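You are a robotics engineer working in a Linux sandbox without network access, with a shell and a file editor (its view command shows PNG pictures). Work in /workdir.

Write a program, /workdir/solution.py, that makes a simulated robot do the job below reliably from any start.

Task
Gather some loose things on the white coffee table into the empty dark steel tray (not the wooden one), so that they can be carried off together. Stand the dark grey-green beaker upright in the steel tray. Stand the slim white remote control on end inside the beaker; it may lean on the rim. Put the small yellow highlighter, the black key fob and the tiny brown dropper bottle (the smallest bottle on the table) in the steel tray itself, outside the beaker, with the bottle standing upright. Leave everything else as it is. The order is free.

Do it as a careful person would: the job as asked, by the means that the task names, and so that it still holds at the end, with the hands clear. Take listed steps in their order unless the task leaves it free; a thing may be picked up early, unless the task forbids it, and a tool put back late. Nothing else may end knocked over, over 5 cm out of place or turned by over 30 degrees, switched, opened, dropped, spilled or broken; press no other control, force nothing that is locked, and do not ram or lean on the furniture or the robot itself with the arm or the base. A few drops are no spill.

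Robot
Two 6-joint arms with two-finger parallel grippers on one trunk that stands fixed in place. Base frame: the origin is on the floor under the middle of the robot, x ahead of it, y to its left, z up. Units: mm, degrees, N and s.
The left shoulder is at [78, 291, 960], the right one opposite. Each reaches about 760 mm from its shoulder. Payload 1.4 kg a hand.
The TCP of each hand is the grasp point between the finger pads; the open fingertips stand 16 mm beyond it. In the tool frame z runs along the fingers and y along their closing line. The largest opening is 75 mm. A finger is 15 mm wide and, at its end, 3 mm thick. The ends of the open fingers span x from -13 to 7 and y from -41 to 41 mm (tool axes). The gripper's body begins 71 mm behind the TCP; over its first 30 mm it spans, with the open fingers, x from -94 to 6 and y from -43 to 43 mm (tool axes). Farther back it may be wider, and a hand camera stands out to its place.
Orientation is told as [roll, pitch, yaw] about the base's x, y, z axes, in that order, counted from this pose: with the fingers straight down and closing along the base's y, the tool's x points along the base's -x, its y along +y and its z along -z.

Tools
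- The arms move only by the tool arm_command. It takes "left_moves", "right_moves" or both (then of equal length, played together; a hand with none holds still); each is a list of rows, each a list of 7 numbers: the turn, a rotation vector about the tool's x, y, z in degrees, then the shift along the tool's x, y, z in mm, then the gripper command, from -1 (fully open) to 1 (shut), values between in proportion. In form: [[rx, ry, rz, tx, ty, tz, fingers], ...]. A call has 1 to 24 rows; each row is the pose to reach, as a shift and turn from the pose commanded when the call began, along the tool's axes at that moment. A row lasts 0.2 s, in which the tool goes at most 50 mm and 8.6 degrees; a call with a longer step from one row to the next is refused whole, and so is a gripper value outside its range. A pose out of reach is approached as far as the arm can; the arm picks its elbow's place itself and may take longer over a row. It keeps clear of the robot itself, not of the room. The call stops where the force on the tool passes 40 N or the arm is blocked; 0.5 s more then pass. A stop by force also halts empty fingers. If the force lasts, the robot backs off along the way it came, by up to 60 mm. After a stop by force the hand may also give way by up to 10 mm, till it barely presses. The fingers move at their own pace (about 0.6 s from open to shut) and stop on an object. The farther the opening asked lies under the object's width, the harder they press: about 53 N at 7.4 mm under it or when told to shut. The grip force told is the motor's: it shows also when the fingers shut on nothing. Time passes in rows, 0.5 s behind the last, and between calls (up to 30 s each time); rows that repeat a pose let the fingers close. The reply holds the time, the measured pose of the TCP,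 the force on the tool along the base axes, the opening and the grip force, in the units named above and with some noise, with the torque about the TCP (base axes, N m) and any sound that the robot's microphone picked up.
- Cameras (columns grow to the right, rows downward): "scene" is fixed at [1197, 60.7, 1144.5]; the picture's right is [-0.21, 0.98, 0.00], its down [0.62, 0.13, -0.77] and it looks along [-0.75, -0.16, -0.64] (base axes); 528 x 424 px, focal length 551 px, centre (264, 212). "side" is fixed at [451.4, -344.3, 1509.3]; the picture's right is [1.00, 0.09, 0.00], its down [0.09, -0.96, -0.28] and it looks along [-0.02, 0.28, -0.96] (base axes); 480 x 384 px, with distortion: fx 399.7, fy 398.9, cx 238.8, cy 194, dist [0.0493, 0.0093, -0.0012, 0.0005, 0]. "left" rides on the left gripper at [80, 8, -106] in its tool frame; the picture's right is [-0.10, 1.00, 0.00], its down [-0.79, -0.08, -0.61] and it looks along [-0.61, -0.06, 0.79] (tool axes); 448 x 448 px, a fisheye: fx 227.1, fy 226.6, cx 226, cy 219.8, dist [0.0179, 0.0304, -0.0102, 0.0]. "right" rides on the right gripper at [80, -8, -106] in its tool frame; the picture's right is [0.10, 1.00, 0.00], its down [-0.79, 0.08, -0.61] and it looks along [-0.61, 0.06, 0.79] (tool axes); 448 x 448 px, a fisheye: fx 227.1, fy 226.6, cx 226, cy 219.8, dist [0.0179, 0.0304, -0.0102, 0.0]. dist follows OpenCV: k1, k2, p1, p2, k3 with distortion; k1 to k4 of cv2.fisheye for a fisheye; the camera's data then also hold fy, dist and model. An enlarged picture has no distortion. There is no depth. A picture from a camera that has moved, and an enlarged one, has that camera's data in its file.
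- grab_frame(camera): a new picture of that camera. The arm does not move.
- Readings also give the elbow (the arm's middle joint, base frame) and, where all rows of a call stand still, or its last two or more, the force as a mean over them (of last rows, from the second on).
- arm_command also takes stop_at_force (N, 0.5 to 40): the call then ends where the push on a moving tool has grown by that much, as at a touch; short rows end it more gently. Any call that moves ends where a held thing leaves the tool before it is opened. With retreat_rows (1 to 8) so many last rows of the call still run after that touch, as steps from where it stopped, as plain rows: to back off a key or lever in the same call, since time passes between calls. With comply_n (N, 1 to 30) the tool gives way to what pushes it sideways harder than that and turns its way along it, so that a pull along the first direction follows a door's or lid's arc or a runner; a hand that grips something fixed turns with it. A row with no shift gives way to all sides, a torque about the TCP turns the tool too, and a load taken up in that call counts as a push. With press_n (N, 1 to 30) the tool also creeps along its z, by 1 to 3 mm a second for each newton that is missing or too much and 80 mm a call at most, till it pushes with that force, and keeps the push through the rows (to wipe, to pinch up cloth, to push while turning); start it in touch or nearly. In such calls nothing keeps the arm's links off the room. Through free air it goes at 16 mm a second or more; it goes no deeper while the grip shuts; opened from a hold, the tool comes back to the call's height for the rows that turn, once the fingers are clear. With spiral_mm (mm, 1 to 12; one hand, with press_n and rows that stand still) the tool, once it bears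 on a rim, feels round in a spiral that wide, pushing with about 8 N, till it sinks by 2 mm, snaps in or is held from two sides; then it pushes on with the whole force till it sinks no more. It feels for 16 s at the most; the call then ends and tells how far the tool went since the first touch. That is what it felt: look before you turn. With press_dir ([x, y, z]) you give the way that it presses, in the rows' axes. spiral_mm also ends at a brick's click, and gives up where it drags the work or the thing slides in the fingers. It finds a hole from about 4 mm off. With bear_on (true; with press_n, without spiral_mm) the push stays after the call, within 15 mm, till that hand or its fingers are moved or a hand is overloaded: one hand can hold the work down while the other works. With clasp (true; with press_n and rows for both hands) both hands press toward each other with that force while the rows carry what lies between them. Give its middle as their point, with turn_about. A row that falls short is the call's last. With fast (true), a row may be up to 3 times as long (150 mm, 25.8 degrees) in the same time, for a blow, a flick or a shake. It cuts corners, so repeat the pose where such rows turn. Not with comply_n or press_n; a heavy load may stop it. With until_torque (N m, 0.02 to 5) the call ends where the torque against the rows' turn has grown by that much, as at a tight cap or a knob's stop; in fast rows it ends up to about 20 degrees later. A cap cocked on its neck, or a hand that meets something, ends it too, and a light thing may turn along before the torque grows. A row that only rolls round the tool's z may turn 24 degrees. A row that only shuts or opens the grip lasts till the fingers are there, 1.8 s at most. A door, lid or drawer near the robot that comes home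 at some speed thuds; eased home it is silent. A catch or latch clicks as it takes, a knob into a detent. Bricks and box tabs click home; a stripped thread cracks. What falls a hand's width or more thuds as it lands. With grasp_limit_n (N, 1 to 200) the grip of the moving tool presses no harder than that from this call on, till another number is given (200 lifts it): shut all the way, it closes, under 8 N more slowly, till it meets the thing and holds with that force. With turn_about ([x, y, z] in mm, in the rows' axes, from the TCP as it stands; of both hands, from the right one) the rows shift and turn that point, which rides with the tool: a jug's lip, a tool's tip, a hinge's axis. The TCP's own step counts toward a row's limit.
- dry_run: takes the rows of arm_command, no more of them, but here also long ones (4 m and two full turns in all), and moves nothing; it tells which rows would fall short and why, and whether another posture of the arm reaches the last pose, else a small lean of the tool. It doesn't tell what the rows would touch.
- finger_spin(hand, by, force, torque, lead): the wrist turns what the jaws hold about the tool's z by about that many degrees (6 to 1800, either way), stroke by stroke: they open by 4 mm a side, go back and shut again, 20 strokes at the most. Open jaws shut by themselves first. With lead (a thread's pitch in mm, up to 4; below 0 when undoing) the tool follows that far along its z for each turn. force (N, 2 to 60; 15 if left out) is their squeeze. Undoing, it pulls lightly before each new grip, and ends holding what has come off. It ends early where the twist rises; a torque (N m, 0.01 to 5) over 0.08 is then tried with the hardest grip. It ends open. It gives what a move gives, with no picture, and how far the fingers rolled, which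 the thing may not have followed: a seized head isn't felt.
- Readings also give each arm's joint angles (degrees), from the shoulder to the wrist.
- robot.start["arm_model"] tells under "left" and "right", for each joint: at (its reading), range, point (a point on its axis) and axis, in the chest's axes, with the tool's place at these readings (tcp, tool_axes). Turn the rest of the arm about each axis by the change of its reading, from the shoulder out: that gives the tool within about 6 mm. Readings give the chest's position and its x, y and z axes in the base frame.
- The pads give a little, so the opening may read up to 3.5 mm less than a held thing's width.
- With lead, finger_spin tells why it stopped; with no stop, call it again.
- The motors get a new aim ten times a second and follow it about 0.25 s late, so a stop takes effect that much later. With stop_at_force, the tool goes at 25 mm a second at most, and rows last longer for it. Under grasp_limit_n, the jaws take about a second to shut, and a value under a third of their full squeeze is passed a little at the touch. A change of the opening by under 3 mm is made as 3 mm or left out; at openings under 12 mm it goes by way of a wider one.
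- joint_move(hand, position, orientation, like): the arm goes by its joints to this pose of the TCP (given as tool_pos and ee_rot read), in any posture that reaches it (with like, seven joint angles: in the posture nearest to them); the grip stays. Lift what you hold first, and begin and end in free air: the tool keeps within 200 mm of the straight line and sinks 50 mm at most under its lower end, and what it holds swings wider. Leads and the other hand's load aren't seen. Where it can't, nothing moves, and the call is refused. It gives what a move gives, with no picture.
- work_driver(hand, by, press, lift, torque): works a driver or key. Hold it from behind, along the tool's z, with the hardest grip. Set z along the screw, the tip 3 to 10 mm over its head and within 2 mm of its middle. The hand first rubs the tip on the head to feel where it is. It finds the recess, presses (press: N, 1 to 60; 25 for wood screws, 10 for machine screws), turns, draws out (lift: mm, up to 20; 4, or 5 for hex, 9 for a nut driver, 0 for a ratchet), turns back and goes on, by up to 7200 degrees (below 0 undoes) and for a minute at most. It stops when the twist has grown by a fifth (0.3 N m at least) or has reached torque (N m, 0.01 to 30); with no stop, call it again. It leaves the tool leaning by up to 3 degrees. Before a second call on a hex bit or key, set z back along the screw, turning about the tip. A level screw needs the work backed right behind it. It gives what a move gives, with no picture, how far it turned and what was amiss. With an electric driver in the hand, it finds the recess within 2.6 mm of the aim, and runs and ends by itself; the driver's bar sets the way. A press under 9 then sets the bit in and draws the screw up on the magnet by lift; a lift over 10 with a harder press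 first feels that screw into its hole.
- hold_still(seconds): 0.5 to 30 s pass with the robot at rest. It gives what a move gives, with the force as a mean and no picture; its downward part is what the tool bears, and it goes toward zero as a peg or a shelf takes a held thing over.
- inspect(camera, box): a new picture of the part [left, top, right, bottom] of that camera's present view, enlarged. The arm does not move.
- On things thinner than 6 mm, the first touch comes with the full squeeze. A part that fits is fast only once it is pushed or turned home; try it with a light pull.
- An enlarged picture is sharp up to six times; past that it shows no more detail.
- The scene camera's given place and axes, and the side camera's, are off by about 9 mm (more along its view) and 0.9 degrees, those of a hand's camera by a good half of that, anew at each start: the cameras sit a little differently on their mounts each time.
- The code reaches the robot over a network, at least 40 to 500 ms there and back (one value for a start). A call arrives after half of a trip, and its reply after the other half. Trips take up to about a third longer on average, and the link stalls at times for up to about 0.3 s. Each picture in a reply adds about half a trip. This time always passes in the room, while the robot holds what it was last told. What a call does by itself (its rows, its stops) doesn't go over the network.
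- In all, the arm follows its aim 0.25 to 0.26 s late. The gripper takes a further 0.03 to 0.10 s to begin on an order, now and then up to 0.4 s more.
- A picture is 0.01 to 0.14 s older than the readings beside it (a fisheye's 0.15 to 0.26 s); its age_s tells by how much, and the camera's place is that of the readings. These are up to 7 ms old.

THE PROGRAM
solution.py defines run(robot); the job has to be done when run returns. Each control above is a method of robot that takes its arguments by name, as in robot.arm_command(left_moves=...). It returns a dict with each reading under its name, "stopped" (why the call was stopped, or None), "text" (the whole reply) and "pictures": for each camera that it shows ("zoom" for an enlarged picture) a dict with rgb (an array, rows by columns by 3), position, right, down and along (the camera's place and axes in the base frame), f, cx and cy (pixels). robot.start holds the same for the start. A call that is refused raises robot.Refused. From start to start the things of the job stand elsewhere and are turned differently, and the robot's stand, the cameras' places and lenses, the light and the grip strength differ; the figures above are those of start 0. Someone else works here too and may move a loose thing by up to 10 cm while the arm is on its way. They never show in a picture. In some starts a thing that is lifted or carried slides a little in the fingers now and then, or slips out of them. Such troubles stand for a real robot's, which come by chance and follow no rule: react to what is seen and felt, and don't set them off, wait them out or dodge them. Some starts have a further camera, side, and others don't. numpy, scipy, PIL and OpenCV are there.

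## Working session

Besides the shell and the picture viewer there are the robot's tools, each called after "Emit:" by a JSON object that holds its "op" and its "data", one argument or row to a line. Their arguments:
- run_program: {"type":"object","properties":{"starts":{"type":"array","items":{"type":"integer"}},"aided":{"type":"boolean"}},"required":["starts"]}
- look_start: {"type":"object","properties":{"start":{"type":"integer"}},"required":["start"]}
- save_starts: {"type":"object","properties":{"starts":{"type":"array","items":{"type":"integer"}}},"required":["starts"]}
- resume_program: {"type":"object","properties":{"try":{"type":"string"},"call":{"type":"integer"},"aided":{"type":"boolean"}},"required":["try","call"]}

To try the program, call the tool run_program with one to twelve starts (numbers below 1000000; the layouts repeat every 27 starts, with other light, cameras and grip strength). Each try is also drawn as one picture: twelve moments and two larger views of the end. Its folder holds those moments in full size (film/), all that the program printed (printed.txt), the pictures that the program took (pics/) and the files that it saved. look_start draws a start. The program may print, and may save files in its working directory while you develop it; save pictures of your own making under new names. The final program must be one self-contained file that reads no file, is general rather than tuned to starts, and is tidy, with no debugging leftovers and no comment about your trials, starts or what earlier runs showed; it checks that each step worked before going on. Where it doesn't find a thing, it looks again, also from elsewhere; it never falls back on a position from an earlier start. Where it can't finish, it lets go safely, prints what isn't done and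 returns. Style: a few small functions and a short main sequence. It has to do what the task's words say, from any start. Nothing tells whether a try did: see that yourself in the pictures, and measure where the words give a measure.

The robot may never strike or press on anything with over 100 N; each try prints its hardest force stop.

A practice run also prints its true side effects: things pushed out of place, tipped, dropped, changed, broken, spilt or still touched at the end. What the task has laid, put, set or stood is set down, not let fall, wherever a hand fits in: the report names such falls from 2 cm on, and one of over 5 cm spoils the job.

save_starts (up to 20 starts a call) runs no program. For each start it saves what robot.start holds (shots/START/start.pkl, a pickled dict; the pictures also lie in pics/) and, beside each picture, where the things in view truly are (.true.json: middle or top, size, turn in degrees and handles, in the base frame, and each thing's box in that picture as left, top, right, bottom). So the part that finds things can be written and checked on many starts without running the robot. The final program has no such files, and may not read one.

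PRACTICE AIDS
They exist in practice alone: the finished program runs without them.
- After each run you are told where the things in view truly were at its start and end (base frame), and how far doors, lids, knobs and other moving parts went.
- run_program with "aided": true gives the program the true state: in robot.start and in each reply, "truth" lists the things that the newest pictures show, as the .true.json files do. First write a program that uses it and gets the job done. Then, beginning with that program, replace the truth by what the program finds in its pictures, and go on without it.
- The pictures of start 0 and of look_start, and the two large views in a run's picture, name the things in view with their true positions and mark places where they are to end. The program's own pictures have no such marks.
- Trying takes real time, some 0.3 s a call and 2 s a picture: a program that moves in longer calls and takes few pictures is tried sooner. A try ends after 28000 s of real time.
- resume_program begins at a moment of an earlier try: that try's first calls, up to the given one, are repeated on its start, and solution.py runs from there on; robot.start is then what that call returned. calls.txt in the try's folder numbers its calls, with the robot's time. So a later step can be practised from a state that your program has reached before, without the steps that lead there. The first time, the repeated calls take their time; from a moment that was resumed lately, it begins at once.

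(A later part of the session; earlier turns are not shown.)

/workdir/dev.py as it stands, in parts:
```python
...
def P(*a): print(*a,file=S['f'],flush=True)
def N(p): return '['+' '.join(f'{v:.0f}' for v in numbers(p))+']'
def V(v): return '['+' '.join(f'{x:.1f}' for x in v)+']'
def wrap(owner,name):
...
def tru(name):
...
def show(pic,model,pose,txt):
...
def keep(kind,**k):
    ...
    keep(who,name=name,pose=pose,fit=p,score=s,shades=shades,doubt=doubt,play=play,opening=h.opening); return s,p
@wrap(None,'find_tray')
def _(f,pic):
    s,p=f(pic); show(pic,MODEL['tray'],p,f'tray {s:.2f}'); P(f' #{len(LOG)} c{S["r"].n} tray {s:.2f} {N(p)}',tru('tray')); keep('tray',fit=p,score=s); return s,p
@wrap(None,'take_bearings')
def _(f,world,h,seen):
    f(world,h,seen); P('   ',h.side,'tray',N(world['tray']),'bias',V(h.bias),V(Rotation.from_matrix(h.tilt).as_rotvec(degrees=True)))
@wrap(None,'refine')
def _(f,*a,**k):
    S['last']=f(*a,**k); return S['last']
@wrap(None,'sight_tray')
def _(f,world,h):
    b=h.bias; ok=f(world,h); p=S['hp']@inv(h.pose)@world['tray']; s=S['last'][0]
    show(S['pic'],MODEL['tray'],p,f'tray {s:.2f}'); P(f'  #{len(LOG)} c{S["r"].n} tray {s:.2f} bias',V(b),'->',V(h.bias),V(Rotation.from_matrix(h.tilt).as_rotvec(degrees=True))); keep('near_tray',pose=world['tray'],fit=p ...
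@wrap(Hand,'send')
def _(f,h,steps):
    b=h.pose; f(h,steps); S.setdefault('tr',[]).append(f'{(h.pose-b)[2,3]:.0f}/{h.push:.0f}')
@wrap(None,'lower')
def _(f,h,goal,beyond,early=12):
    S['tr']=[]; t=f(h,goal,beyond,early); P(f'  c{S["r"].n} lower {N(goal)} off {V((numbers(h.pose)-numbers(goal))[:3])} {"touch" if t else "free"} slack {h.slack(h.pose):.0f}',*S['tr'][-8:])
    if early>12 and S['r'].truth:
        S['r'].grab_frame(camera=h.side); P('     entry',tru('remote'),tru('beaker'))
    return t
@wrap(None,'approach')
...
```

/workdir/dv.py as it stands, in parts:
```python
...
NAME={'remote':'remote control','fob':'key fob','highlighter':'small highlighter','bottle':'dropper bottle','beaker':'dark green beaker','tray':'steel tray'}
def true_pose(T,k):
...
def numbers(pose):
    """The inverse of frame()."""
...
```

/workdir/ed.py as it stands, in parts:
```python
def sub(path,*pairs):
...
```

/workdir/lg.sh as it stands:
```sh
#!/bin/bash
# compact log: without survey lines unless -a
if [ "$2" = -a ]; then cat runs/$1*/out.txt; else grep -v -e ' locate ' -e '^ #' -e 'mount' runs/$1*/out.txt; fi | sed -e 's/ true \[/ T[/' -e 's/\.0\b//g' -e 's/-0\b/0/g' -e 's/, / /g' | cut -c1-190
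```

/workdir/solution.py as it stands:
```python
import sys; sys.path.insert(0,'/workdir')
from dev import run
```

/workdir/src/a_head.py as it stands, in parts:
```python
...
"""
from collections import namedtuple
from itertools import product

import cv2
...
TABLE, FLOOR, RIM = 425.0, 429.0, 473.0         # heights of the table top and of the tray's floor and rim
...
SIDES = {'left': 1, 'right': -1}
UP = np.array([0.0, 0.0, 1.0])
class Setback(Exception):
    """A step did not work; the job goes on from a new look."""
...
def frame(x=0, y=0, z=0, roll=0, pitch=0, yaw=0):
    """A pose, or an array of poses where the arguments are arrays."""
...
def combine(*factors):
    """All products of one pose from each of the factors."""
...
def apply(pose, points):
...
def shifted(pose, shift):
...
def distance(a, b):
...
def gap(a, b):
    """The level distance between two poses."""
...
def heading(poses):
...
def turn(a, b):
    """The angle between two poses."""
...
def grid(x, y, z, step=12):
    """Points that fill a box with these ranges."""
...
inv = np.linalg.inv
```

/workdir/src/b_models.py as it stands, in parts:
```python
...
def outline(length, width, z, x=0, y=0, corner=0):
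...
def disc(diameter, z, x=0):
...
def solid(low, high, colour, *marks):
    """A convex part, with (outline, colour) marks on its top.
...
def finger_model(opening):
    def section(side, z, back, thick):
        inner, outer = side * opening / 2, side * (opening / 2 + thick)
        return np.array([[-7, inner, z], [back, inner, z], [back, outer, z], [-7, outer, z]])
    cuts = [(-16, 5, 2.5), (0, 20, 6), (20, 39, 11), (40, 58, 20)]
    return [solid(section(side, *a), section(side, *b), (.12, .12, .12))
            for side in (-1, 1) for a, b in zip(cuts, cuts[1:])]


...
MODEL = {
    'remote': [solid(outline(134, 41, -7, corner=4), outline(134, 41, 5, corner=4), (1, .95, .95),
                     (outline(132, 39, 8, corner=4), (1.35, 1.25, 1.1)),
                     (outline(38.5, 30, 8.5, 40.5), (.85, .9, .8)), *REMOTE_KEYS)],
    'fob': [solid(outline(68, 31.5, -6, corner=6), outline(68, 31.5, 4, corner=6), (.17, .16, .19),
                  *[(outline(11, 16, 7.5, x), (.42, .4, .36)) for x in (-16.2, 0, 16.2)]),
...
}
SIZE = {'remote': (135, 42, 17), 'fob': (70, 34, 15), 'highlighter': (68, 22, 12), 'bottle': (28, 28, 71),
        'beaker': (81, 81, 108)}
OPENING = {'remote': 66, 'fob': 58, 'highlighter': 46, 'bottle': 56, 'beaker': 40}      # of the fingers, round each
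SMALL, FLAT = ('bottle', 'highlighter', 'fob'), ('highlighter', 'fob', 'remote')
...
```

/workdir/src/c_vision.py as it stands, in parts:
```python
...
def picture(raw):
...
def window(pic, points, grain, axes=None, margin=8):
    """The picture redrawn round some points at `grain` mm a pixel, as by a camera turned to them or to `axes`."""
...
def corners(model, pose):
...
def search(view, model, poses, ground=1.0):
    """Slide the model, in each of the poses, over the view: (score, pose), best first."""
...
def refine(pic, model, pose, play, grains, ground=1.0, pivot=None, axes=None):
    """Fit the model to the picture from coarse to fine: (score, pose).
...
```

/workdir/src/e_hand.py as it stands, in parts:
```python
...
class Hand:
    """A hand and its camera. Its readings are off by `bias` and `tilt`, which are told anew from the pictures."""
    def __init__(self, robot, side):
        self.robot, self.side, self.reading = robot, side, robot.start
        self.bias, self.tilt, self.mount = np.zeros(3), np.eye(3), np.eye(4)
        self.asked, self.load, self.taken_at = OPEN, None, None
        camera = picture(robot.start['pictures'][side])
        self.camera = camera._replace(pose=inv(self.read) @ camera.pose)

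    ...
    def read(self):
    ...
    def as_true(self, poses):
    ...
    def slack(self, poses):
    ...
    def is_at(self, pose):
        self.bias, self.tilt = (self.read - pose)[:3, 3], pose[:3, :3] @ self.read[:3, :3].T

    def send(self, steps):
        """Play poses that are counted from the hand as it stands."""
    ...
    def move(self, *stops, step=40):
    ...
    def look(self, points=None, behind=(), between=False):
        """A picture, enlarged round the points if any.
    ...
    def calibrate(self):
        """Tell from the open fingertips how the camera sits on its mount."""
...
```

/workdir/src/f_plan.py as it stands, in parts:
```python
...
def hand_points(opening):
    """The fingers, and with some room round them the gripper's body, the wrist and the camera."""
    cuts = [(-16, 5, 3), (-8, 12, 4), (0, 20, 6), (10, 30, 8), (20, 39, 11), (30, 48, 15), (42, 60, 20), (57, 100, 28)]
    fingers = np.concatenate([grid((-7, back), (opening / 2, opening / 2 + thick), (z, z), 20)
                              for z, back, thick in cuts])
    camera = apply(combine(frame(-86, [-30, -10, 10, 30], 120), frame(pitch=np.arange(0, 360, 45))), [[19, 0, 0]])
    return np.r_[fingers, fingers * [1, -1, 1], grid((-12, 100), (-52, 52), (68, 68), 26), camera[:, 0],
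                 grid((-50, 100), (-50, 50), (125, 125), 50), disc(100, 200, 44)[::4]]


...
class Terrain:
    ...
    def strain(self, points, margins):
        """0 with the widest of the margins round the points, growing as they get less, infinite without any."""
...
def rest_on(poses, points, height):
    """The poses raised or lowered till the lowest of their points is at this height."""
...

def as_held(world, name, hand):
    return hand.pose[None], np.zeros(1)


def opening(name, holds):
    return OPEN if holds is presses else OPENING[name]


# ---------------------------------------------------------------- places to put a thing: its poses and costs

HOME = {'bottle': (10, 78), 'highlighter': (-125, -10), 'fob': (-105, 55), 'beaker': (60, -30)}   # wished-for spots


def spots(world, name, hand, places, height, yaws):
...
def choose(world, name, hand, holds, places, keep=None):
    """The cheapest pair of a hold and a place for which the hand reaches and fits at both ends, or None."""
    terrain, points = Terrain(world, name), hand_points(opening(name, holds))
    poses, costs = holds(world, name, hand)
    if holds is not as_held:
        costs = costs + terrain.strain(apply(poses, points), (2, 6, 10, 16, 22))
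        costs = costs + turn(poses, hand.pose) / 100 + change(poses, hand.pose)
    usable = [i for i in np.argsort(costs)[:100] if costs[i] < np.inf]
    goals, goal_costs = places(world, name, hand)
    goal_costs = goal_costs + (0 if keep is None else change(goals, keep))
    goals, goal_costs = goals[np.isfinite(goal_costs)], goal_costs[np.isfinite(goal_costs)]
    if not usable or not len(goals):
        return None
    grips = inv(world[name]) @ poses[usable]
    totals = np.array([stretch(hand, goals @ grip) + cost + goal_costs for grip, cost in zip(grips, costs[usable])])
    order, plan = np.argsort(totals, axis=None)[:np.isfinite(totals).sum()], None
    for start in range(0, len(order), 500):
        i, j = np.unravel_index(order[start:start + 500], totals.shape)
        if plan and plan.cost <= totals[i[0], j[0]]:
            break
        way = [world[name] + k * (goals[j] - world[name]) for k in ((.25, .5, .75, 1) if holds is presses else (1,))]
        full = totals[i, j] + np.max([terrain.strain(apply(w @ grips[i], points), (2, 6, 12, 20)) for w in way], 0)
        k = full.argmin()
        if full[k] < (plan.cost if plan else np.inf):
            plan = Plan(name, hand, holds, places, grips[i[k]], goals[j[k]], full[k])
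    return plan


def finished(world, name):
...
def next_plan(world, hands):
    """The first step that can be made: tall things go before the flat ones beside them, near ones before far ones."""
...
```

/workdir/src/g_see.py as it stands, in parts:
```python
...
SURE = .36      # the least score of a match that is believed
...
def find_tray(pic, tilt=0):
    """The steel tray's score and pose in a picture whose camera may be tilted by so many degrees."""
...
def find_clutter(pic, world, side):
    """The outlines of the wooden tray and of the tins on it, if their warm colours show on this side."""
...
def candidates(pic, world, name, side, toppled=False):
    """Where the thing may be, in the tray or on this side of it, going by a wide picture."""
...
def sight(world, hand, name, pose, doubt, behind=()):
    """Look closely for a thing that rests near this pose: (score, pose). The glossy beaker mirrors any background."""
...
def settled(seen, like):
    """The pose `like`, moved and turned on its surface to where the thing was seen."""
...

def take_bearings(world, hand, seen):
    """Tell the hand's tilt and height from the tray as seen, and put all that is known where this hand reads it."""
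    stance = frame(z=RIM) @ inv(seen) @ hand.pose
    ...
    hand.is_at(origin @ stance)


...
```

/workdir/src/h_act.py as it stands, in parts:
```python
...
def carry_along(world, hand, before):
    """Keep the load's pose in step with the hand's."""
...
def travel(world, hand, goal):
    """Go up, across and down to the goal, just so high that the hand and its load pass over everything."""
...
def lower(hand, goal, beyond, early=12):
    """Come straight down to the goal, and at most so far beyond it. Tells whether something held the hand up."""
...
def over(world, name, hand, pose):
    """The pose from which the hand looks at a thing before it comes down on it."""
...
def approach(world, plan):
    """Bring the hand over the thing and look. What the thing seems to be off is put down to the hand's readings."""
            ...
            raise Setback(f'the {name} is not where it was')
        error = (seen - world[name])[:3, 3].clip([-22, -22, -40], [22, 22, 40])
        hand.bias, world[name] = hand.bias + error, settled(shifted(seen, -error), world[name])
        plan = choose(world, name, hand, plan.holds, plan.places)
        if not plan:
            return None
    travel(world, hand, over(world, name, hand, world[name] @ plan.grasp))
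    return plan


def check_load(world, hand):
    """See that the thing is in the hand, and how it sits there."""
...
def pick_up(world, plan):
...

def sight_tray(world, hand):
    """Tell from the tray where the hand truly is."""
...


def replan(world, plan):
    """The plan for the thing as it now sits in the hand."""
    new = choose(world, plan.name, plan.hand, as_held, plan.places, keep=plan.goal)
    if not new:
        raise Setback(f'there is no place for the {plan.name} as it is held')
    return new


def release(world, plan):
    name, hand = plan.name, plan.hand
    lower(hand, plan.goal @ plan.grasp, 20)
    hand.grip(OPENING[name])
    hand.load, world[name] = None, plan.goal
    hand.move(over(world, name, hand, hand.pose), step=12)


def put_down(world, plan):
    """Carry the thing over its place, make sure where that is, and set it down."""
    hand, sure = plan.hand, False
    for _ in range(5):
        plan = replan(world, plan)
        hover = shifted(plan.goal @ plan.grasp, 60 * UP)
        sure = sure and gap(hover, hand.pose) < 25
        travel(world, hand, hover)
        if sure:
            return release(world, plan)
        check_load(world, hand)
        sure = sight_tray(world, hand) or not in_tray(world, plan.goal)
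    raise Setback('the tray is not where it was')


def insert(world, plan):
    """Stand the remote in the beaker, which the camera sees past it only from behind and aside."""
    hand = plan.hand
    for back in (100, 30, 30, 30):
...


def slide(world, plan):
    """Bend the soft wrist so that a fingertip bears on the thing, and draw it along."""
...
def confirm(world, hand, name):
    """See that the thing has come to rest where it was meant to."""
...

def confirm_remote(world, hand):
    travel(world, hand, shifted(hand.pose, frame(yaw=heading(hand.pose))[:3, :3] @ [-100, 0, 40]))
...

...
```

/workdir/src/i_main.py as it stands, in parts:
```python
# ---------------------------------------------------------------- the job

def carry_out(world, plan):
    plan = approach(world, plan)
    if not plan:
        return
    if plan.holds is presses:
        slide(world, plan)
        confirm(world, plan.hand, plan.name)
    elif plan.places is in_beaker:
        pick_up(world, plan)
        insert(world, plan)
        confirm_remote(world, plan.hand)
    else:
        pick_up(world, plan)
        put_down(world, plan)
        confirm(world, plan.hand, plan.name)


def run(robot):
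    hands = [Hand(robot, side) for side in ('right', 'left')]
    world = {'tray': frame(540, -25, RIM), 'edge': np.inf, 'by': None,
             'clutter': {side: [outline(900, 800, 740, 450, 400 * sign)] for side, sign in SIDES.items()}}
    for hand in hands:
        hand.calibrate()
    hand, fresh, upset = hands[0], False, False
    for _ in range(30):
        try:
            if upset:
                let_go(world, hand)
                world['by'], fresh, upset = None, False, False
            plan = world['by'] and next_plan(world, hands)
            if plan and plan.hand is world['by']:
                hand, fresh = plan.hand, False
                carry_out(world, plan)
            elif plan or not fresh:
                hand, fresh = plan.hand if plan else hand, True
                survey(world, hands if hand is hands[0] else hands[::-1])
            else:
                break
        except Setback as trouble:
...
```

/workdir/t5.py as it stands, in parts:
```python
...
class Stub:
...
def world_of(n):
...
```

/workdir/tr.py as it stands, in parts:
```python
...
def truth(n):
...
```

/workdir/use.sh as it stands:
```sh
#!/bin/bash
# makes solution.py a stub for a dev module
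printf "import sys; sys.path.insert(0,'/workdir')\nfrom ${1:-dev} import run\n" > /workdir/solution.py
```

```bash
cd /workdir && cp -r src v/src_018 && python3 - <<'E'
from ed import sub
sub('src/b_models.py',
'inner, outer = side * opening / 2, side * (opening / 2 + thick)','inner, outer = side * (opening / 2 + 1), side * (opening / 2 + 1 + thick)',
'cuts = [(-16, 5, 2.5),','cuts = [(-16, 5, 3),',
"""SIZE = {'remote': (135, 42, 17), 'fob': (70, 34, 15), 'highlighter': (68, 22, 12), 'bottle': (28, 28, 71),
        'beaker': (81, 81, 108)}""",
"""REMOTE_END = [solid(outline(17, 42, -30, corner=4), outline(17, 42, 0, corner=4), (.6, .6, .6),
                    (outline(17, 42, 0, corner=4), (1.5, 1.5, 1.5)))]
SIZE = {'beaker': (81, 81, 108), 'remote': (135, 42, 17), 'fob': (70, 34, 15), 'highlighter': (68, 22, 12),
        'bottle': (28, 28, 71)}""")
sub('src/e_hand.py',
"""        self.bias, self.tilt, self.mount = np.zeros(3), np.eye(3), np.eye(4)
""","""        self.bias, self.tilt, self.mount, self.biases = np.zeros(3), np.eye(3), np.eye(4), []
""",
"""pose[:3, :3] @ self.read[:3, :3].T
""","""pose[:3, :3] @ self.read[:3, :3].T
        self.biases = [self.bias]
""")
sub('src/f_plan.py',
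'''def as_held(world, name, hand):
    return hand.pose[None], np.zeros(1)
''','''def as_held(world, name, hand):
    return hand.pose[None], np.zeros(1)


def settling(world, name, hand):
    """The hold as it is, and as if the thing sat askew in it: set down so, on one edge, it settles when let go."""
    most = 20 if name in FLAT else 4
    leans = combine(frame(roll=np.linspace(-.6, .6, 5) * most), frame(pitch=np.linspace(-1, 1, 7) * most))
    grip = inv(world[name]) @ hand.pose
    tips = apply(grip, grid((-7, 5), np.array([-.5, .5]) * OPENING[name], (-16, -16), 80))
    leans = rest_on(leans, np.r_[corners(MODEL[name], np.eye(4)), tips], -SIZE[name][2] / 2)
    return world[name] @ leans @ grip, turn(leans, np.eye(4)) * 4 / most + leans[:, 2, 3].clip(0) / 5
''',
'''    if holds is not as_held:
        costs = costs + terrain.strain(apply(poses, points), (2, 6, 10, 16, 22))
        costs = costs + turn(poses, hand.pose) / 100 + change(poses, hand.pose)
''','''    if not hand.load:
        costs = costs + terrain.strain(apply(poses, points), (2, 6, 10, 16, 22))
        costs = costs + turn(poses, hand.pose) / 100 + change(poses, hand.pose)
        costs = costs + sum(2 * (4 - change(poses, failed)) for failed in world['failed'])
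''')
s=open('src/g_see.py').read()
a=s.index('def take_bearings'); 
s=s[:a]+'''def at_height(pic, pose, height):
    """The pose slid along the camera's line of sight to this height."""
    way = (pose - pic.pose)[:3, 3]
    return shifted(pose, way * (height - pose[2, 3]) / way[2])


def tray_from_afar(robot):
    """The tray's score and pose as the fixed camera shows it."""
    pic = picture(robot.grab_frame(camera='scene')['pictures']['scene'])
    score, pose = find_tray(pic)
    return score, at_height(pic, pose, RIM)


def take_bearings(world, hand, seen):
    """Tell the hand's tilt and height from the tray as it sees it, and put all that is known where this hand reads it.

    Which way the tray points is told better by the fixed camera.
    """
    _, world['afar'] = tray_from_afar(hand.robot)
    tray = frame(z=RIM, yaw=np.clip(heading(world['afar']), heading(seen) - 5, heading(seen) + 5))
    stance = tray @ inv(seen) @ hand.pose
    origin = frame(*(hand.read - stance)[:2, 3])
    change = origin @ tray @ inv(world['tray'])
    world.update({name: change @ world[name] for name in MODEL.keys() & world.keys()}, by=hand)
    hand.is_at(origin @ stance)


def remote_in_beaker(world, hand):
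    """The remote's pose if its white end shows over the beaker's mouth."""
    top = shifted(world['beaker'], 86 * UP)
    pic = hand.look(apply(top, disc(150, 0)))
    _, end = search(window(pic, apply(top, disc(110, 0)), 1.2), REMOTE_END, top @ frame(yaw=np.arange(0, 180, 10)), .6)[0]
    if refine(pic, REMOTE_END, end, [8] * 6, (1.2,), .6)[0] > .47:
        return top @ frame(z=-SIZE['remote'][0] / 2, pitch=90)


def locate(world, hand, name, pic):
    """The thing's pose: where it was last, or else wherever the wide picture shows something like it."""
    def guesses():
        if name in world and not on_end(world[name]):
            yield world[name]
        for toppled in (False, True)[:1 + (name == 'bottle')]:
            yield from (pose for score, pose in candidates(pic, world, name, SIDES[hand.side], toppled) if score > .33)

    for guess in guesses():
        score, seen = sight(world, hand, name, guess, 20)
        if score > SURE + .1 * (name in FLAT):
            return settled(at_height(pic, seen, guess[2, 3]), guess)
    if name == 'remote' and finished(world, 'beaker'):
        return remote_in_beaker(world, hand)


def view_tray(world, hand, back, aside):
    """Take bearings from high beside the tray's near end. Returns the picture, or None if it shows no tray."""
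    for attempt in range(2):
        x, y = world['tray'][:2, 3] + [-back, SIDES[hand.side] * aside]
        spots = frame(x - np.arange(0, 150, 15), y, 790, pitch=-5)
        spot = spots[np.argmax(hand.slack(spots) > 3)]
        if attempt and gap(spot, hand.pose) < 40:
            break
        travel(world, hand, spot)
        pic, before = hand.look(), hand.pose
        score, tray = find_tray(pic, 4)
        if score < .33:
            return None
        take_bearings(world, hand, tray)
    return pic._replace(pose=hand.pose @ inv(before) @ pic.pose)


def look_round(world, hand, names, spot):
    """Seek the things from one spot, and return the names of those that it did not show."""
    side, pic, missing = SIDES[hand.side], view_tray(world, hand, *spot), []
    if pic is None:
        return names
    for name in names:
        elsewhere = name in world and side * (world[name] - world['tray'])[1, 3] < -150
        pose = world[name] if elsewhere else locate(world, hand, name, pic)
        if pose is None:
            missing.append(name)
        else:
            world[name] = pose
            world['edge'] = min(world['edge'], corners(MODEL[name], pose)[:, 0].min())
    world['clutter'][hand.side] = find_clutter(pic, world, side)
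    return missing


def survey(world, hands):
    """Find the things anew, first with the first hand; what one spot doesn't show is sought from the others."""
    missing = list(SIZE)
    for spot, (hand, other) in product([(110, 130), (160, 40), (50, 170)], [hands, hands[::-1]]):
        if SIDES[other.side] * (other.pose - world['tray'])[1, 3] < 240:
            travel(world, other, frame(380, world['tray'][1, 3] + 330 * SIDES[other.side], 820))
        missing = look_round(world, hand, missing, spot)
        if not missing:
            break
    for name in missing:
        world.pop(name, None)
'''
s=s.replace("if name in world and not on_end(world[name]):","if name in world and not (name == 'remote' and finished(world, name)):")
open('src/g_see.py','w').write(s)
E
python3 - <<'E'
s=open('/workdir/src/h_act.py').read()
a=s.index('def sight_tray'); b=s.index('def insert')
s=s[:a]+'''def replan(world, plan):
    """The plan for the thing as it now sits in the hand."""
    holds = as_held if plan.places is in_beaker else settling
    new = choose(world, plan.name, plan.hand, holds, plan.places, keep=plan.goal)
    if not new:
        raise Setback(f'there is no place for the {plan.name} as it is held')
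    return new


def release(world, plan):
    name, hand = plan.name, plan.hand
    lower(hand, plan.goal @ plan.grasp, 20)
    hand.grip(OPENING[name])
    hand.load, world[name] = None, plan.goal
    hand.move(over(world, name, hand, hand.pose), step=12)


def put_down(world, plan):
    """Carry the thing over its place, see that it and the tray are as they were, and set it down."""
    hand, before = plan.hand, plan.hand.pose
    hand.bias = np.r_[np.mean(hand.biases, 0)[:2], hand.bias[2]]
    carry_along(world, hand, before)
    plan = replan(world, plan)
    travel(world, hand, shifted(plan.goal @ plan.grasp, 60 * UP))
    score, tray = tray_from_afar(hand.robot)
    if score > .3 and gap(tray, world['afar']) > 20:
        raise Setback('the tray is not where it was')
    check_load(world, hand)
    plan = replan(world, plan)
    travel(world, hand, shifted(plan.goal @ plan.grasp, 60 * UP))
    release(world, plan)


'''+s[b:]
a=s.index('def confirm_remote')
s=s[:a]+'''def recover(world, hand):
    """Set down what the hand still holds, on a free spot or else where it was taken, and lift the hand clear."""
    name = hand.load
    if name and hand.opening > 2:
        plan = choose(world, name, hand, settling, handy_places)
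        for goal in [plan.goal @ plan.grasp] * bool(plan) + [hand.as_true(hand.taken_at)] if plan else [hand.as_true(hand.taken_at)]:
            with suppress(Setback):
                travel(world, hand, shifted(goal, 50 * UP))
                lower(hand, goal, 20)
                break
    hand.load, world['by'] = None, None
    with suppress(Setback):
        if name:
            world.pop(name)
            hand.grip(OPENING[name])
        hand.move(shifted(hand.pose, 60 * UP))
'''
s=s.replace("[plan.goal @ plan.grasp] * bool(plan) + [hand.as_true(hand.taken_at)] if plan else [hand.as_true(hand.taken_at)]","([plan.goal @ plan.grasp] if plan else []) + [hand.as_true(hand.taken_at)]")
s=s.replace('''.clip([-22, -22, -40], [22, 22, 40])
        hand.bias, world[name] = hand.bias + error, settled(shifted(seen, -error), world[name])
''','''.clip([-16, -16, -40], [16, 16, 40])
        hand.bias, world[name] = hand.bias + error, settled(shifted(seen, -error), world[name])
''')
s=s.replace('''    travel(world, hand, over(world, name, hand, world[name] @ plan.grasp))
    return plan
''','''    hand.biases.append(hand.bias)
    travel(world, hand, over(world, name, hand, world[name] @ plan.grasp))
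    return plan
''')
open('/workdir/src/h_act.py','w').write(s)
open('/workdir/src/i_main.py','w').write('''# ---------------------------------------------------------------- the job

def carry_out(world, plan):
    """One step: slide a thing, or carry it. A hold with which it failed is avoided from then on."""
    plan = approach(world, plan)
    if not plan:
        return
    world['failed'].append(world[plan.name] @ plan.grasp)
    if plan.holds is presses:
        slide(world, plan)
    else:
        pick_up(world, plan)
        (insert if plan.places is in_beaker else put_down)(world, plan)
    if plan.places is not in_beaker:
        confirm(world, plan.hand, plan.name)
    world['failed'].pop()


def run(robot):
    hands = [Hand(robot, side) for side in ('right', 'left')]
    world = {'tray': frame(540, -25, RIM), 'edge': np.inf, 'by': None, 'failed': [],
             'clutter': {side: [outline(900, 800, 740, 450, 400 * sign)] for side, sign in SIDES.items()}}
    for hand in hands:
        hand.calibrate()
    hand, fresh = hands[0], False
    for _ in range(36):
        try:
            plan = world['by'] and next_plan(world, hands)
            if plan and plan.hand is world['by']:
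                hand, fresh = plan.hand, False
                carry_out(world, plan)
            elif plan or not fresh:
                hand, fresh = plan.hand if plan else hand, True
                survey(world, hands if hand is hands[0] else hands[::-1])
            else:
                break
        except Setback as trouble:
            print(trouble)
            recover(world, hand)
            fresh = False
    undone = [name for name in SIZE if not finished(world, name)]
    print('Not in place: ' + ', '.join(undone) if undone else 'Everything is in the tray.')
''')
from ed import sub
sub('src/a_head.py','from collections import namedtuple\n','from collections import namedtuple\nfrom contextlib import suppress\n')
s=open('/workdir/dev.py').read()
a=s.index("@wrap(None,'find_tray')"); b=s.index("@wrap(Hand,'send')")
s=s[:a]+'''@wrap(None,'find_tray')
def _(f,pic,tilt=0):
    s,p=f(pic,tilt)
    if tilt: show(pic,MODEL['tray'],p,f'tray {s:.2f}'); P(f' #{len(LOG)} c{S["r"].n} tray {s:.2f} {N(p)}'); keep('tray',fit=p,score=s)
    else:
        S['afar']=f'afar {s:.2f} {N(at_height(pic,p,RIM))[:-1]}]'
        if sys._getframe(3).f_code.co_name=='put_down':
            S['pic']=pic; show(pic._replace(),MODEL['tray'],p,f'afar {s:.2f}'); P(f'  #{len(LOG)}',S['afar']); keep('afar',fit=p,score=s)
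    return s,p
@wrap(None,'take_bearings')
def _(f,world,h,seen):
    f(world,h,seen); P('   ',h.side,'tray',N(world['tray']),S['afar'],f'dz {h.bias[2]:.0f}',V(Rotation.from_matrix(h.tilt).as_rotvec(degrees=True)),tru('tray'))
@wrap(None,'refine')
def _(f,*a,**k):
    S['last']=f(*a,**k); return S['last']
@wrap(None,'remote_in_beaker')
def _(f,world,h):
    p=f(world,h); s,e=S['last']; show(S['pic'],REMOTE_END,e,f'end {s:.2f}'); P(f'  #{len(LOG)} c{S["r"].n} remote end {s:.2f}',tru('remote')); keep('end',fit=e,score=s); return p
@wrap(None,'replan')
def _(f,world,p):
    q=f(world,p); H=q.goal@q.grasp; P(f'   replan cost {q.cost:.0f} hand {N(H)} thing {N(H@inv(p.hand.pose)@world[p.name])} bias {V(p.hand.bias)}'); return q
'''+s[b:]
open('/workdir/dev.py','w').write(s)
E
cat t5.py
```

```text
from dv import *
from tr import truth
class Stub:
    def __init__(s,side): s.side=side; s.pose=frame(450,150*SIDES[side],800); s.bias=np.zeros(3)
    def slack(s,p): return slack(s.side,shifted(p,s.bias))
def world_of(n):
    t=truth(n); T=list(t.values()); w={k:true_pose(T,k) for k in NAME}
    bx,by=w['bottle'][:2,3]; 
    tin=[v for k,v in t.items() if k=='tall red tea tin']
    if tin: bx,by=tin[0]['centre'][0]-87,tin[0]['centre'][1]-195
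    w['clutter']={'left':[outline(500,500,490,bx+245,by+115+250),outline(450,450,700,bx+245,by+115+250)]}
    w['edge']=w['bottle'][0,3]-14
    return w
if __name__=='__main__':
  for a in sys.argv[1:]:
    n=int(a); w=world_of(n%27); s=f'{n}: '; t0=time.time(); hands=[Stub('left'),Stub('right')]
    if n>=27:
        for h in hands: h.bias=np.random.default_rng(n).normal(0,7,3)
    for i in range(14):
        p=next_plan(w,hands)
        if not p: break
        H=p.goal@p.grasp; G=w[p.name]@p.grasp; w[p.name]=p.goal
        s+=f"{p.hand.side[0].upper()}{p.name[:3]}:{p.places.__name__[:4]}({p.cost:.0f}) "
    print(s,'OK' if all(finished(w,k) for k in SIZE) else 'FAIL',round(time.time()-t0),flush=True)
```

```bash
cd /workdir && sed -i "s/s.bias=np.zeros(3)/s.bias=np.zeros(3); s.load=None/; s/    w\['edge'\]=/    w['failed']=[]; w['edge']=/" t5.py && ./use.sh && python3 - <<'E'
from t5 import *
import dev
w=world_of(10); hands=[Stub('left'),Stub('right')]
for i in range(3):
    p=next_plan(w,hands); h=p.hand; print(p.name,p.places.__name__,p.cost,numbers(p.goal@p.grasp))
    if p.holds is not presses:
        h.load=p.name; h.pose=shifted(w[p.name]@p.grasp,40*UP); w[p.name]=shifted(w[p.name],40*UP); t0=time.time()
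        q=choose(w,p.name,h,settling,p.places,keep=p.goal); print('   ',q.cost,numbers(q.goal@q.grasp),numbers(q.goal@q.grasp@inv(h.pose)@w[p.name]),time.time()-t0); h.load=None; p=q
    w[p.name]=p.goal
E
```

```text
bottle tray_places 15.586056840998026 [466.2 -45.4 466.    0.  -30.  -38. ]
    10.482209263704657 [466.2 -45.4 466.    0.  -30.  -38. ] [470.5 -48.8 464.5   0.   -0.  -38. ] 0.1822679042816162
bottle corner_cleared 4.993823044406347 [ 490.4 -187.9  467.3    0.   -15.    -1. ]
    0.282842712474619 [ 490.4 -187.9  467.3    0.   -15.    -1. ] [ 495.3 -188.   464.5    0.     0.   -76. ] 0.2942390441894531
highlighter tray_places 27.912832152703576 [464.8 -43.3 449.4   9.2 -29.7 -82.6]
    7.980259648023345 [473.7 -51.7 451.   17.2 -35.6 -87.3] [481.5 -78.4 440.    6.   -6.6 -78.7] 0.17499065399169922
```

Emit:
{"op": "run_program", "data": {
  "starts": [64,66,54,62],
  "aided": true
}}

```text
start 64: the program ran to its end; ended at 892 s after 652 calls; force stops 0; side effects: none; picture: runs/019_start64/film.png
truly, at the start (base frame, mm): dark green beaker middle [543.0, -451.0, 479.0], turned 116.0 degrees; steel tray top [608.0, -119.0, 427.0], turned 92.0 degrees; remote control middle [429.0, -389.0, 433.0], turned 100.0 degrees; tea cup top [543.0, -451.0, 430.0], turned 116.0 degrees; small highlighter middle [463.0, 97.0, 431.0], turned -62.0 degrees; key fob middle [618.0, 161.0, 432.0], turned 169.0 degrees; dropper bottle middle [380.0, 140.0, 459.0], turned -90.0 degrees; lid middle [380.0, 140.0, 488.0], turned -90.0 degrees; tall red tea tin lid middle [467.0, 335.0, 667.0], turned -92.0 degrees; tall red tea tin middle [467.0, 335.0, 569.0], turned -92.0 degrees; orange tea tin lid middle [464.0, 429.0, 630.0],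 turned -92.0 degrees; round red tea caddy lid middle [636.0, 324.0, 634.0], turned -90.0 degrees; steel tray middle [608.0, -119.0, 449.0], turned 92.0 degrees
truly, at the end (base frame, mm): dark green beaker middle [543.0, -451.0, 479.0], turned 116.0 degrees; steel tray top [607.0, -118.0, 427.0], turned 92.0 degrees; remote control middle [429.0, -389.0, 433.0], turned 100.0 degrees; tea cup top [543.0, -451.0, 430.0], turned 116.0 degrees; small highlighter middle [499.0, -71.0, 435.0], turned -64.0 degrees; key fob middle [428.0, 179.0, 432.0], turned 169.0 degrees; dropper bottle middle [502.0, -181.0, 463.0], turned -178.0 degrees; tall red tea tin lid middle [467.0, 335.0, 667.0], turned -92.0 degrees; round red tea caddy lid middle [636.0, 324.0, 634.0], turned -90.0 degrees; lid middle [502.0, -181.0, 492.0], turned -178.0 degrees; tall red tea tin middle [467.0, 335.0, 569.0], turned -92.0 degrees; steel tray middle [607.0, -118.0, 449.0], turned 92.0 degrees; round red tea caddy middle [636.0, 324.0, 548.0], turned -90.0 degrees; orange tea tin lid middle [464.0, 429.0, 630.0], turned -92.0 degrees; slim red tea caddy lid middle [589.0, 411.0, 614.0], turned -90.0 degrees
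the highlighter did not come to rest as it should
Not in place: beaker, remote, fob

start 66: the program ran to its end; ended at 685 s after 461 calls; force stops 0; side effects: none; picture: runs/019_start66/film.png
truly, at the start (base frame, mm): dark green beaker middle [552.0, -378.0, 479.0], turned -114.0 degrees; steel tray top [589.0, -57.0, 427.0], turned 84.0 degrees; remote control middle [476.0, -260.0, 433.0], turned -11.0 degrees; tea cup top [552.0, -378.0, 430.0], turned -114.0 degrees; small highlighter middle [519.0, 212.0, 431.0], turned -70.0 degrees; key fob middle [609.0, 154.0, 432.0], turned 170.0 degrees; dropper bottle middle [430.0, 190.0, 459.0], turned -90.0 degrees; lid middle [430.0, 190.0, 488.0], turned -90.0 degrees; tall red tea tin lid middle [517.0, 385.0, 667.0], turned -92.0 degrees; tall red tea tin middle [517.0, 385.0, 569.0], turned -92.0 degrees; steel tray middle [589.0, -57.0, 449.0], turned 84.0 degrees; orange tea tin lid middle [514.0, 479.0, 630.0], turned -92.0 degrees; round red tea caddy lid middle [686.0, 374.0, 634.0], turned -90.0 degrees; orange tea tin middle [514.0, 479.0, 548.0], turned -92.0 degrees
truly, at the end (base frame, mm): dark green beaker middle [619.0, -106.0, 483.0], turned -64.0 degrees; steel tray top [589.0, -57.0, 427.0], turned 84.0 degrees; remote control middle [624.0, -105.0, 501.0], turned -1.0 degrees; tea cup top [619.0, -106.0, 434.0], turned -64.0 degrees; small highlighter middle [477.0, -57.0, 435.0], turned -104.0 degrees; key fob middle [459.0, -10.0, 436.0], turned 77.0 degrees; dropper bottle middle [498.0, 21.0, 463.0], turned -100.0 degrees; tall red tea tin lid middle [517.0, 385.0, 667.0], turned -92.0 degrees; orange tea tin lid middle [514.0, 479.0, 630.0],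 turned -92.0 degrees; tall red tea tin middle [517.0, 385.0, 569.0], turned -92.0 degrees; lid middle [498.0, 21.0, 492.0], turned -100.0 degrees; round red tea caddy lid middle [686.0, 374.0, 634.0], turned -90.0 degrees; orange tea tin middle [514.0, 479.0, 548.0], turned -92.0 degrees; slim red tea caddy lid middle [639.0, 461.0, 614.0], turned -90.0 degrees; steel tray middle [589.0, -57.0, 449.0], turned 84.0 degrees; round red tea caddy middle [686.0, 374.0, 548.0], turned -90.0 degrees
Everything is in the tray.

start 54: the program ran to its end; ended at 491 s after 357 calls; force stops 0; side effects: none; picture: runs/019_start54/film.png
truly, at the start (base frame, mm): dark green beaker middle [598.0, -347.0, 479.0], turned -148.0 degrees; steel tray top [590.0, -90.0, 427.0], turned -90.0 degrees; remote control middle [457.0, -352.0, 433.0], turned -118.0 degrees; tea cup top [598.0, -347.0, 430.0], turned -148.0 degrees; small highlighter middle [440.0, 208.0, 431.0], turned -33.0 degrees; key fob middle [632.0, 144.0, 432.0], turned 42.0 degrees; dropper bottle middle [430.0, 140.0, 459.0], turned -90.0 degrees; lid middle [430.0, 140.0, 488.0], turned -90.0 degrees; tall red tea tin lid middle [517.0, 335.0, 667.0], turned -92.0 degrees; tall red tea tin middle [517.0, 335.0, 569.0], turned -92.0 degrees; orange tea tin lid middle [514.0, 429.0, 630.0], turned -92.0 degrees; round red tea caddy lid middle [686.0, 324.0, 634.0], turned -90.0 degrees; orange tea tin middle [514.0, 429.0, 548.0], turned -92.0 degrees; round red tea caddy middle [686.0, 324.0, 548.0], turned -90.0 degrees; slim red tea caddy lid middle [639.0, 411.0, 614.0], turned -90.0 degrees; steel tray middle [590.0, -90.0, 449.0], turned -90.0 degrees
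truly, at the end (base frame, mm): dark green beaker middle [637.0, -129.0, 483.0], turned -112.0 degrees; steel tray top [590.0, -90.0, 427.0], turned -90.0 degrees; remote control middle [643.0, -126.0, 501.0], turned 29.0 degrees; tea cup top [637.0, -129.0, 434.0], turned -112.0 degrees; small highlighter middle [488.0, -72.0, 435.0], turned -22.0 degrees; key fob middle [567.0, -26.0, 436.0], turned -12.0 degrees; dropper bottle middle [486.0, -11.0, 463.0], turned -92.0 degrees; tall red tea tin lid middle [517.0, 335.0, 667.0], turned -92.0 degrees; orange tea tin lid middle [514.0, 429.0, 630.0], turned -92.0 degrees; tall red tea tin middle [517.0, 335.0, 569.0], turned -92.0 degrees; round red tea caddy lid middle [686.0, 324.0, 634.0], turned -90.0 degrees; orange tea tin middle [514.0, 429.0, 548.0], turned -92.0 degrees; lid middle [486.0, -11.0, 492.0], turned -92.0 degrees; slim red tea caddy lid middle [639.0, 411.0, 614.0], turned -90.0 degrees; steel tray middle [590.0, -90.0, 449.0], turned -90.0 degrees; round red tea caddy middle [686.0, 324.0, 548.0], turned -90.0 degrees
truly, parts that move: coffee table drawer slides from 0 (shut) to 320 (open) mm: 0 at the start, 0 to 0 on the way, 0 at the end
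the fob did not come to rest as it should
Everything is in the tray.

start 62: the program ran to its end; ended at 589 s after 360 calls; force stops 0; side effects: none; picture: runs/019_start62/film.png
truly, at the start (base frame, mm): dark green beaker middle [531.0, -340.0, 479.0], turned -107.0 degrees; steel tray top [596.0, -60.0, 427.0], turned -89.0 degrees; remote control middle [394.0, -374.0, 433.0], turned 23.0 degrees; tea cup top [531.0, -340.0, 430.0], turned -107.0 degrees; small highlighter middle [541.0, 236.0, 431.0], turned 41.0 degrees; key fob middle [456.0, 135.0, 432.0], turned 180.0 degrees; dropper bottle middle [380.0, 190.0, 459.0], turned -90.0 degrees; lid middle [380.0, 190.0, 488.0], turned -90.0 degrees; tall red tea tin lid middle [467.0, 385.0, 667.0], turned -92.0 degrees; tall red tea tin middle [467.0, 385.0, 569.0], turned -92.0 degrees; round red tea caddy lid middle [636.0, 374.0, 634.0], turned -90.0 degrees; orange tea tin lid middle [464.0, 479.0, 630.0], turned -92.0 degrees; steel tray middle [596.0, -60.0, 449.0], turned -89.0 degrees; round red tea caddy middle [636.0, 374.0, 548.0], turned -90.0 degrees; orange tea tin middle [464.0, 479.0, 548.0], turned -92.0 degrees; slim red tea caddy lid middle [589.0, 462.0, 614.0], turned -90.0 degrees
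truly, at the end (base frame, mm): dark green beaker middle [585.0, -91.0, 483.0], turned -120.0 degrees; steel tray top [596.0, -60.0, 427.0], turned -89.0 degrees; remote control middle [591.0, -92.0, 501.0], turned -16.0 degrees; tea cup top [585.0, -91.0, 434.0], turned -120.0 degrees; small highlighter middle [473.0, 23.0, 435.0], turned 15.0 degrees; key fob middle [473.0, -71.0, 436.0], turned 96.0 degrees; dropper bottle middle [507.0, 2.0, 463.0], turned -128.0 degrees; tall red tea tin lid middle [467.0, 385.0, 667.0], turned -92.0 degrees; orange tea tin lid middle [464.0, 479.0, 630.0], turned -92.0 degrees; tall red tea tin middle [467.0, 385.0, 569.0], turned -92.0 degrees; round red tea caddy lid middle [636.0, 374.0, 634.0], turned -90.0 degrees; lid middle [507.0, 2.0, 492.0], turned -128.0 degrees; slim red tea caddy lid middle [589.0, 462.0, 614.0], turned -90.0 degrees; orange tea tin middle [464.0, 479.0, 548.0], turned -92.0 degrees; steel tray middle [596.0, -60.0, 449.0], turned -89.0 degrees; round red tea caddy middle [636.0, 374.0, 548.0], turned -90.0 degrees
Everything is in the tray.
```

```bash
cd /workdir && ./lg.sh 019_start64 -a | grep -v -e 'locate' -e '^ #' | cut -c1-170 | head -90; python3 - <<'E'
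from dv import *
from tr import truth
for n in range(13):
    a,b=[list(truth(k).values()) for k in (n,n+27)]
    print(n,[(k[:3],numbers(true_pose(a,k))[[0,1,5]].round().tolist(),numbers(true_pose(b,k))[[0,1,5]].round().tolist()) for k in NAME if distance(true_pose(a,k),true_pose(b,k))>1])
E
```

```text
right mount [-4.9 5.8 0]
left mount [-3.1 2.2 -2.2]
    right tray [599 -105 473 0 0 3] afar 0.46 [615 -116 473 0 0 3] dz -2 [-2.1 4.1 2.2] 
    right tray [596 -109 473 0 0 3] afar 0.47 [615 -117 473 0 0 3] dz -1 [-1 5.1 2.7] 
    left tray [606 -129 473 0 0 3] afar 0.42 [616 -115 473 0 0 3] dz 0 [1 3.6 1.7] T[608 -119 449] y92 h48
c41 t126 PLAN left bottle tray_places cost 14 from [366 125 462 0 -30 15] to [464 -68 466 0 -30 -42]
  #12 c46 approach bott 0.62 [380 128 455 -1 3 0] d[8.8 1.7 -5.4 0.9 3.4 0.1] T[380 140 459] y-90 h68
  c56 lower [366 125 461 0 -35 15] off [1.3 0.7 0.8] free slack 22 -49/4 -3/3 -1/0 -22/5 -2/3 -4/4 -2/4 -3/2
  #13 c60 check_load bott 0.48 [359 132 501 2 1 4] in[4 0 -4 -10 34 -18]>[6 -1 7 -6 34 -13] op 26 T[369 146 490] y-92 h69
   replan cost 14 hand [468 -71 456 -2 -37 -41] thing [468 -72 465 0 -3 -53] bias [4.4 0.8 -5]
  #14 afar 0.40 [616 -116 473 0 0 3]
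  #15 c65 check_load bott 0.50 [468 -71 526 -1 -5 -42] in[6 -1 7 -6 34 -13]>[5 1 8 1 32 1] op 26 T[479 -52 510] y-149 h69
   replan cost 19 hand [467 -63 456 -1 -35 -39] thing [467 -62 465 0 -3 -39] bias [4.4 0.8 -5]
  c77 lower [467 -63 456 -1 -35 -39] off [3.7 -2.7 13.1] touch slack 7 -9/9 -15/7 -24/11 0/7 0/4 0/5 1/-3
  #16 c81 confirm bott 0.51 [476 -67 477 -2 -6 -39] d[9.2 -5 12.6 -4.8 -3.4 0] T[480 -46 463] y-147 h68
    right tray [596 -109 473 0 0 3] afar 0.44 [614 -115 473 0 0 3] dz 0 [0.7 5 2.7] T[607 -118 449] y92 h48
c93 t260 PLAN right bottle corner_cleared cost 5 from [463 -44 467 0 -15 37] to [490 -178 467 0 -15 -20]
  #21 c100 approach bott 0.64 [471 -24 466 -2 5 -38] d[4.1 16.6 1.9 1.6 4.7 0.3] T[480 -46 463] y-147 h68
  c108 lower [463 -43 467 0 -15 37] off [1 0.3 0.3] free slack 9 -50/5 -22/10 -3/-4 -3/9 -3/5 -3/8
  #22 c112 check_load bott 0.39 [461 -45 492 -1 1 -37] in[3 -1 -4 -14 4 -75]>[6 0 -4 -14 4 -75] op 27.2 T[467 -47 489] y-146 h70
   replan cost 0 hand [488 -180 467 0 -15 0] thing [495 -180 464 0 0 -74] bias [2 8 2.4]
  #23 afar 0.42 [614 -115 473 0 0 3]
  #24 c117 check_load bott 0.50 [495 -180 523 0 1 -69] in[6 0 -4 -14 4 -75]>[7 0 -6 -14 6 -71] op 27 T[494 -179 522] y177 h69
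   replan cost 1 hand [486 -180 468 -1 -15 4] thing [495 -180 464 0 0 -66] bias [2 8 2.4]
  c129 lower [486 -180 468 -1 -15 4] off [5.1 1.7 -1.8] touch slack 21 -2/3 -3/3 -3/4 -3/2 -2/4 0/5 0/7 0/-1
  #25 c133 confirm bott 0.67 [499 -176 462 1 2 -66] d[4.2 3.7 -2.1 2.2 0.3 0] T[502 -182 463] y-178 h68
    left tray [606 -126 473 0 0 3] afar 0.42 [615 -114 473 0 0 3] dz -1 [1.6 3.9 1.6] T[607 -118 449] y92 h48
c147 t372 PLAN left highlighter tray_places cost 14 from [496 87 442 0 -35 -60] to [463 -55 446 0 -35 -57]
  #31 c153 approach high 0.64 [516 66 435 0 0 -59] d[5.9 2.1 4.3 0 0.4 1.4] T[516 72 431] y-61 h12
  c167 lower [496 87 442 0 -35 -59] off [0.8 -1 2] touch slack 13 -23/9 -3/6 -2/4 -4/5 0/13 0/13 0/16 0/5
  #32 c171 check_load high 0.49 [498 74 458 -1 12 -57] in[14 -2 -23 0 35 0]>[12 3 -22 2 46 3] op 21 T[505 82 453] y-60 h14
   replan cost 7 hand [463 -59 447 0 -39 -59] thing [478 -78 438 0 7 -57] bias [2.9 1 3.2]
  #33 afar 0.41 [614 -115 473 0 0 3]
  #34 c176 check_load high 0.67 [482 -82 484 0 17 -57] in[12 3 -22 2 46 3]>[7 2 -35 2 56 3] op 21 T[489 -65 489] y-61 h17
   replan cost 7 hand [470 -62 456 0 -49 -58] thing [488 -87 438 0 7 -57] bias [2.9 1 3.2]
  c190 lower [470 -62 456 0 -49 -58] off [0.9 -1.5 1.6] touch slack 6 -21/10 -4/5 -2/6 -3/6 -3/6 0/10 0/8 0/-3
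  #35 c194 confirm high 0.19 [490 -75 431 -4 4 -105] d[2 11.9 -4 1 5.5 -48.2] T[499 -71 435] y-64 h12
>> the highlighter did not come to rest as it should
    left tray [607 -125 473 0 0 3] afar 0.41 [615 -115 473 0 0 3] dz 1 [1.5 3.8 1.4] T[607 -118 449] y92 h48
c207 t493 PLAN left fob nearer_places cost 8 from [600 122 469 -17 -39 1] to [410 132 469 -17 -39 1]
  #40 c213 approach fob 0.61 [630 155 437 -2 0 171] d[5.6 0.7 4.8 1.7 0.5 0.2] T[618 161 432] y169 h15
  c234 lower [600 122 469 -17 -39 1] off [3.1 -1.7 -1] touch slack 4 -2/6 -3/7 -3/6 -3/7 -2/7 0/7 0/1 1/-6
  #41 c238 confirm fob 0.63 [429 168 434 0 0 171] d[-4.7 4.2 1.2 0.4 0 0.3] T[428 179 432] y169 h15
    right tray [597 -107 473 0 0 3] afar 0.44 [614 -115 473 0 0 3] dz 1 [0.6 5 2.5] 
    left tray [607 -125 473 0 0 3] afar 0.43 [614 -115 473 0 0 3] dz -2 [1.6 3.8 1.5] T[607 -118 449] y92 h48
    right tray [598 -108 473 0 0 3] afar 0.43 [614 -115 473 0 0 3] dz 2 [0.5 4.8 2.6] T[607 -118 449] y92 h48
    left tray [603 -125 473 0 0 3] afar 0.40 [615 -114 473 0 0 3] dz -3 [1.6 4.2 1.5] T[607 -118 449] y92 h48
    right tray [597 -107 473 0 0 3] afar 0.43 [614 -115 473 0 0 3] dz 1 [0.6 4.8 2.5] T[607 -118 449] y92 h48
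    left tray [605 -125 473 0 0 3] afar 0.41 [614 -114 473 0 0 3] dz -1 [1.5 3.9 1.6] T[607 -118 449] y92 h48
    right tray [596 -107 473 0 0 3] afar 0.44 [614 -115 473 0 0 3] dz 1 [0.5 4.9 2.6] T[607 -118 449] y92 h48
    left tray [604 -126 473 0 0 3] afar 0.42 [614 -114 473 0 0 3] dz -2 [1.5 4 1.4] T[607 -118 449] y92 h48
    right tray [597 -105 473 0 0 3] afar 0.43 [614 -115 473 0 0 3] dz 3 [0.4 4.7 2.5] T[607 -118 449] y92 h48
    left tray [603 -123 473 0 0 3] afar 0.42 [615 -115 473 0 0 3] dz -5 [1.8 4.2 1.3] T[607 -118 449] y92 h48
    right tray [597 -107 473 0 0 3] afar 0.42 [614 -115 473 0 0 3] dz 3 [0.7 4.9 2.6] T[607 -118 449] y92 h48
    left tray [605 -126 473 0 0 3] afar 0.38 [615 -113 473 0 0 3] dz -1 [1.3 3.9 1.6] T[607 -118 449] y92 h48
    right tray [596 -107 473 0 0 3] afar 0.43 [614 -115 473 0 0 3] dz 2 [0.5 4.9 2.5] T[607 -118 449] y92 h48
    left tray [605 -125 473 0 0 3] afar 0.42 [614 -114 473 0 0 3] dz -2 [1.7 4.1 1.5] T[607 -118 449] y92 h48
    right tray [596 -106 473 0 0 3] afar 0.42 [614 -115 473 0 0 3] dz 2 [0.5 4.9 2.6] T[607 -118 449] y92 h48
    left tray [602 -124 473 0 0 3] afar 0.41 [615 -114 473 0 0 3] dz -3 [1.7 4.2 1.4] T[607 -118 449] y92 h48
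    right tray [597 -106 473 0 0 3] afar 0.43 [614 -115 473 0 0 3] dz 2 [0.5 4.8 2.5] T[607 -118 449] y92 h48
    left tray [605 -126 473 0 0 3] afar 0.41 [614 -114 473 0 0 3] dz -2 [1.5 3.9 1.5] T[607 -118 449] y92 h48
    right tray [596 -105 473 0 0 3] afar 0.42 [615 -115 473 0 0 3] dz 2 [0.5 5 2.6] T[607 -118 449] y92 h48
    left tray [602 -124 473 0 0 3] afar 0.41 [614 -114 473 0 0 3] dz -4 [1.9 4.3 1.3] T[607 -118 449] y92 h48
    right tray [597 -107 473 0 0 3] afar 0.43 [614 -115 473 0 0 3] dz 1 [0.6 4.8 2.6] T[607 -118 449] y92 h48
    left tray [604 -125 473 0 0 3] afar 0.43 [614 -115 473 0 0 3] dz -2 [1.5 3.9 1.5] T[607 -118 449] y92 h48
    right tray [597 -105 473 0 0 3] afar 0.44 [614 -115 473 0 0 3] dz 3 [0.4 4.8 2.6] T[607 -118 449] y92 h48
    left tray [603 -124 473 0 0 3] afar 0.40 [615 -114 473 0 0 3] dz -4 [1.8 4.2 1.5] T[607 -118 449] y92 h48
    right tray [597 -107 473 0 0 3] afar 0.43 [614 -115 473 0 0 3] dz 2 [0.7 4.9 2.5] T[607 -118 449] y92 h48
    left tray [605 -124 473 0 0 3] afar 0.41 [614 -114 473 0 0 3] dz -3 [1.8 3.9 1.6] T[607 -118 449] y92 h48
    right tray [596 -106 473 0 0 3] afar 0.42 [614 -115 473 0 0 3] dz 3 [0.4 4.8 2.6] T[607 -118 449] y92 h48
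    left tray [607 -126 473 0 0 3] afar 0.40 [615 -114 473 0 0 3] dz -1 [1.4 3.7 1.6] T[607 -118 449] y92 h48
>> Not in place: beaker remote fob
end c652 t1573 cpu295 {'hold_still': 394 'inspect': 99 'arm_command': 593 'grab_frame': 185}
0 []
1 []
2 []
3 []
4 []
5 []
6 []
7 []
8 []
9 []
10 []
11 []
12 []
```

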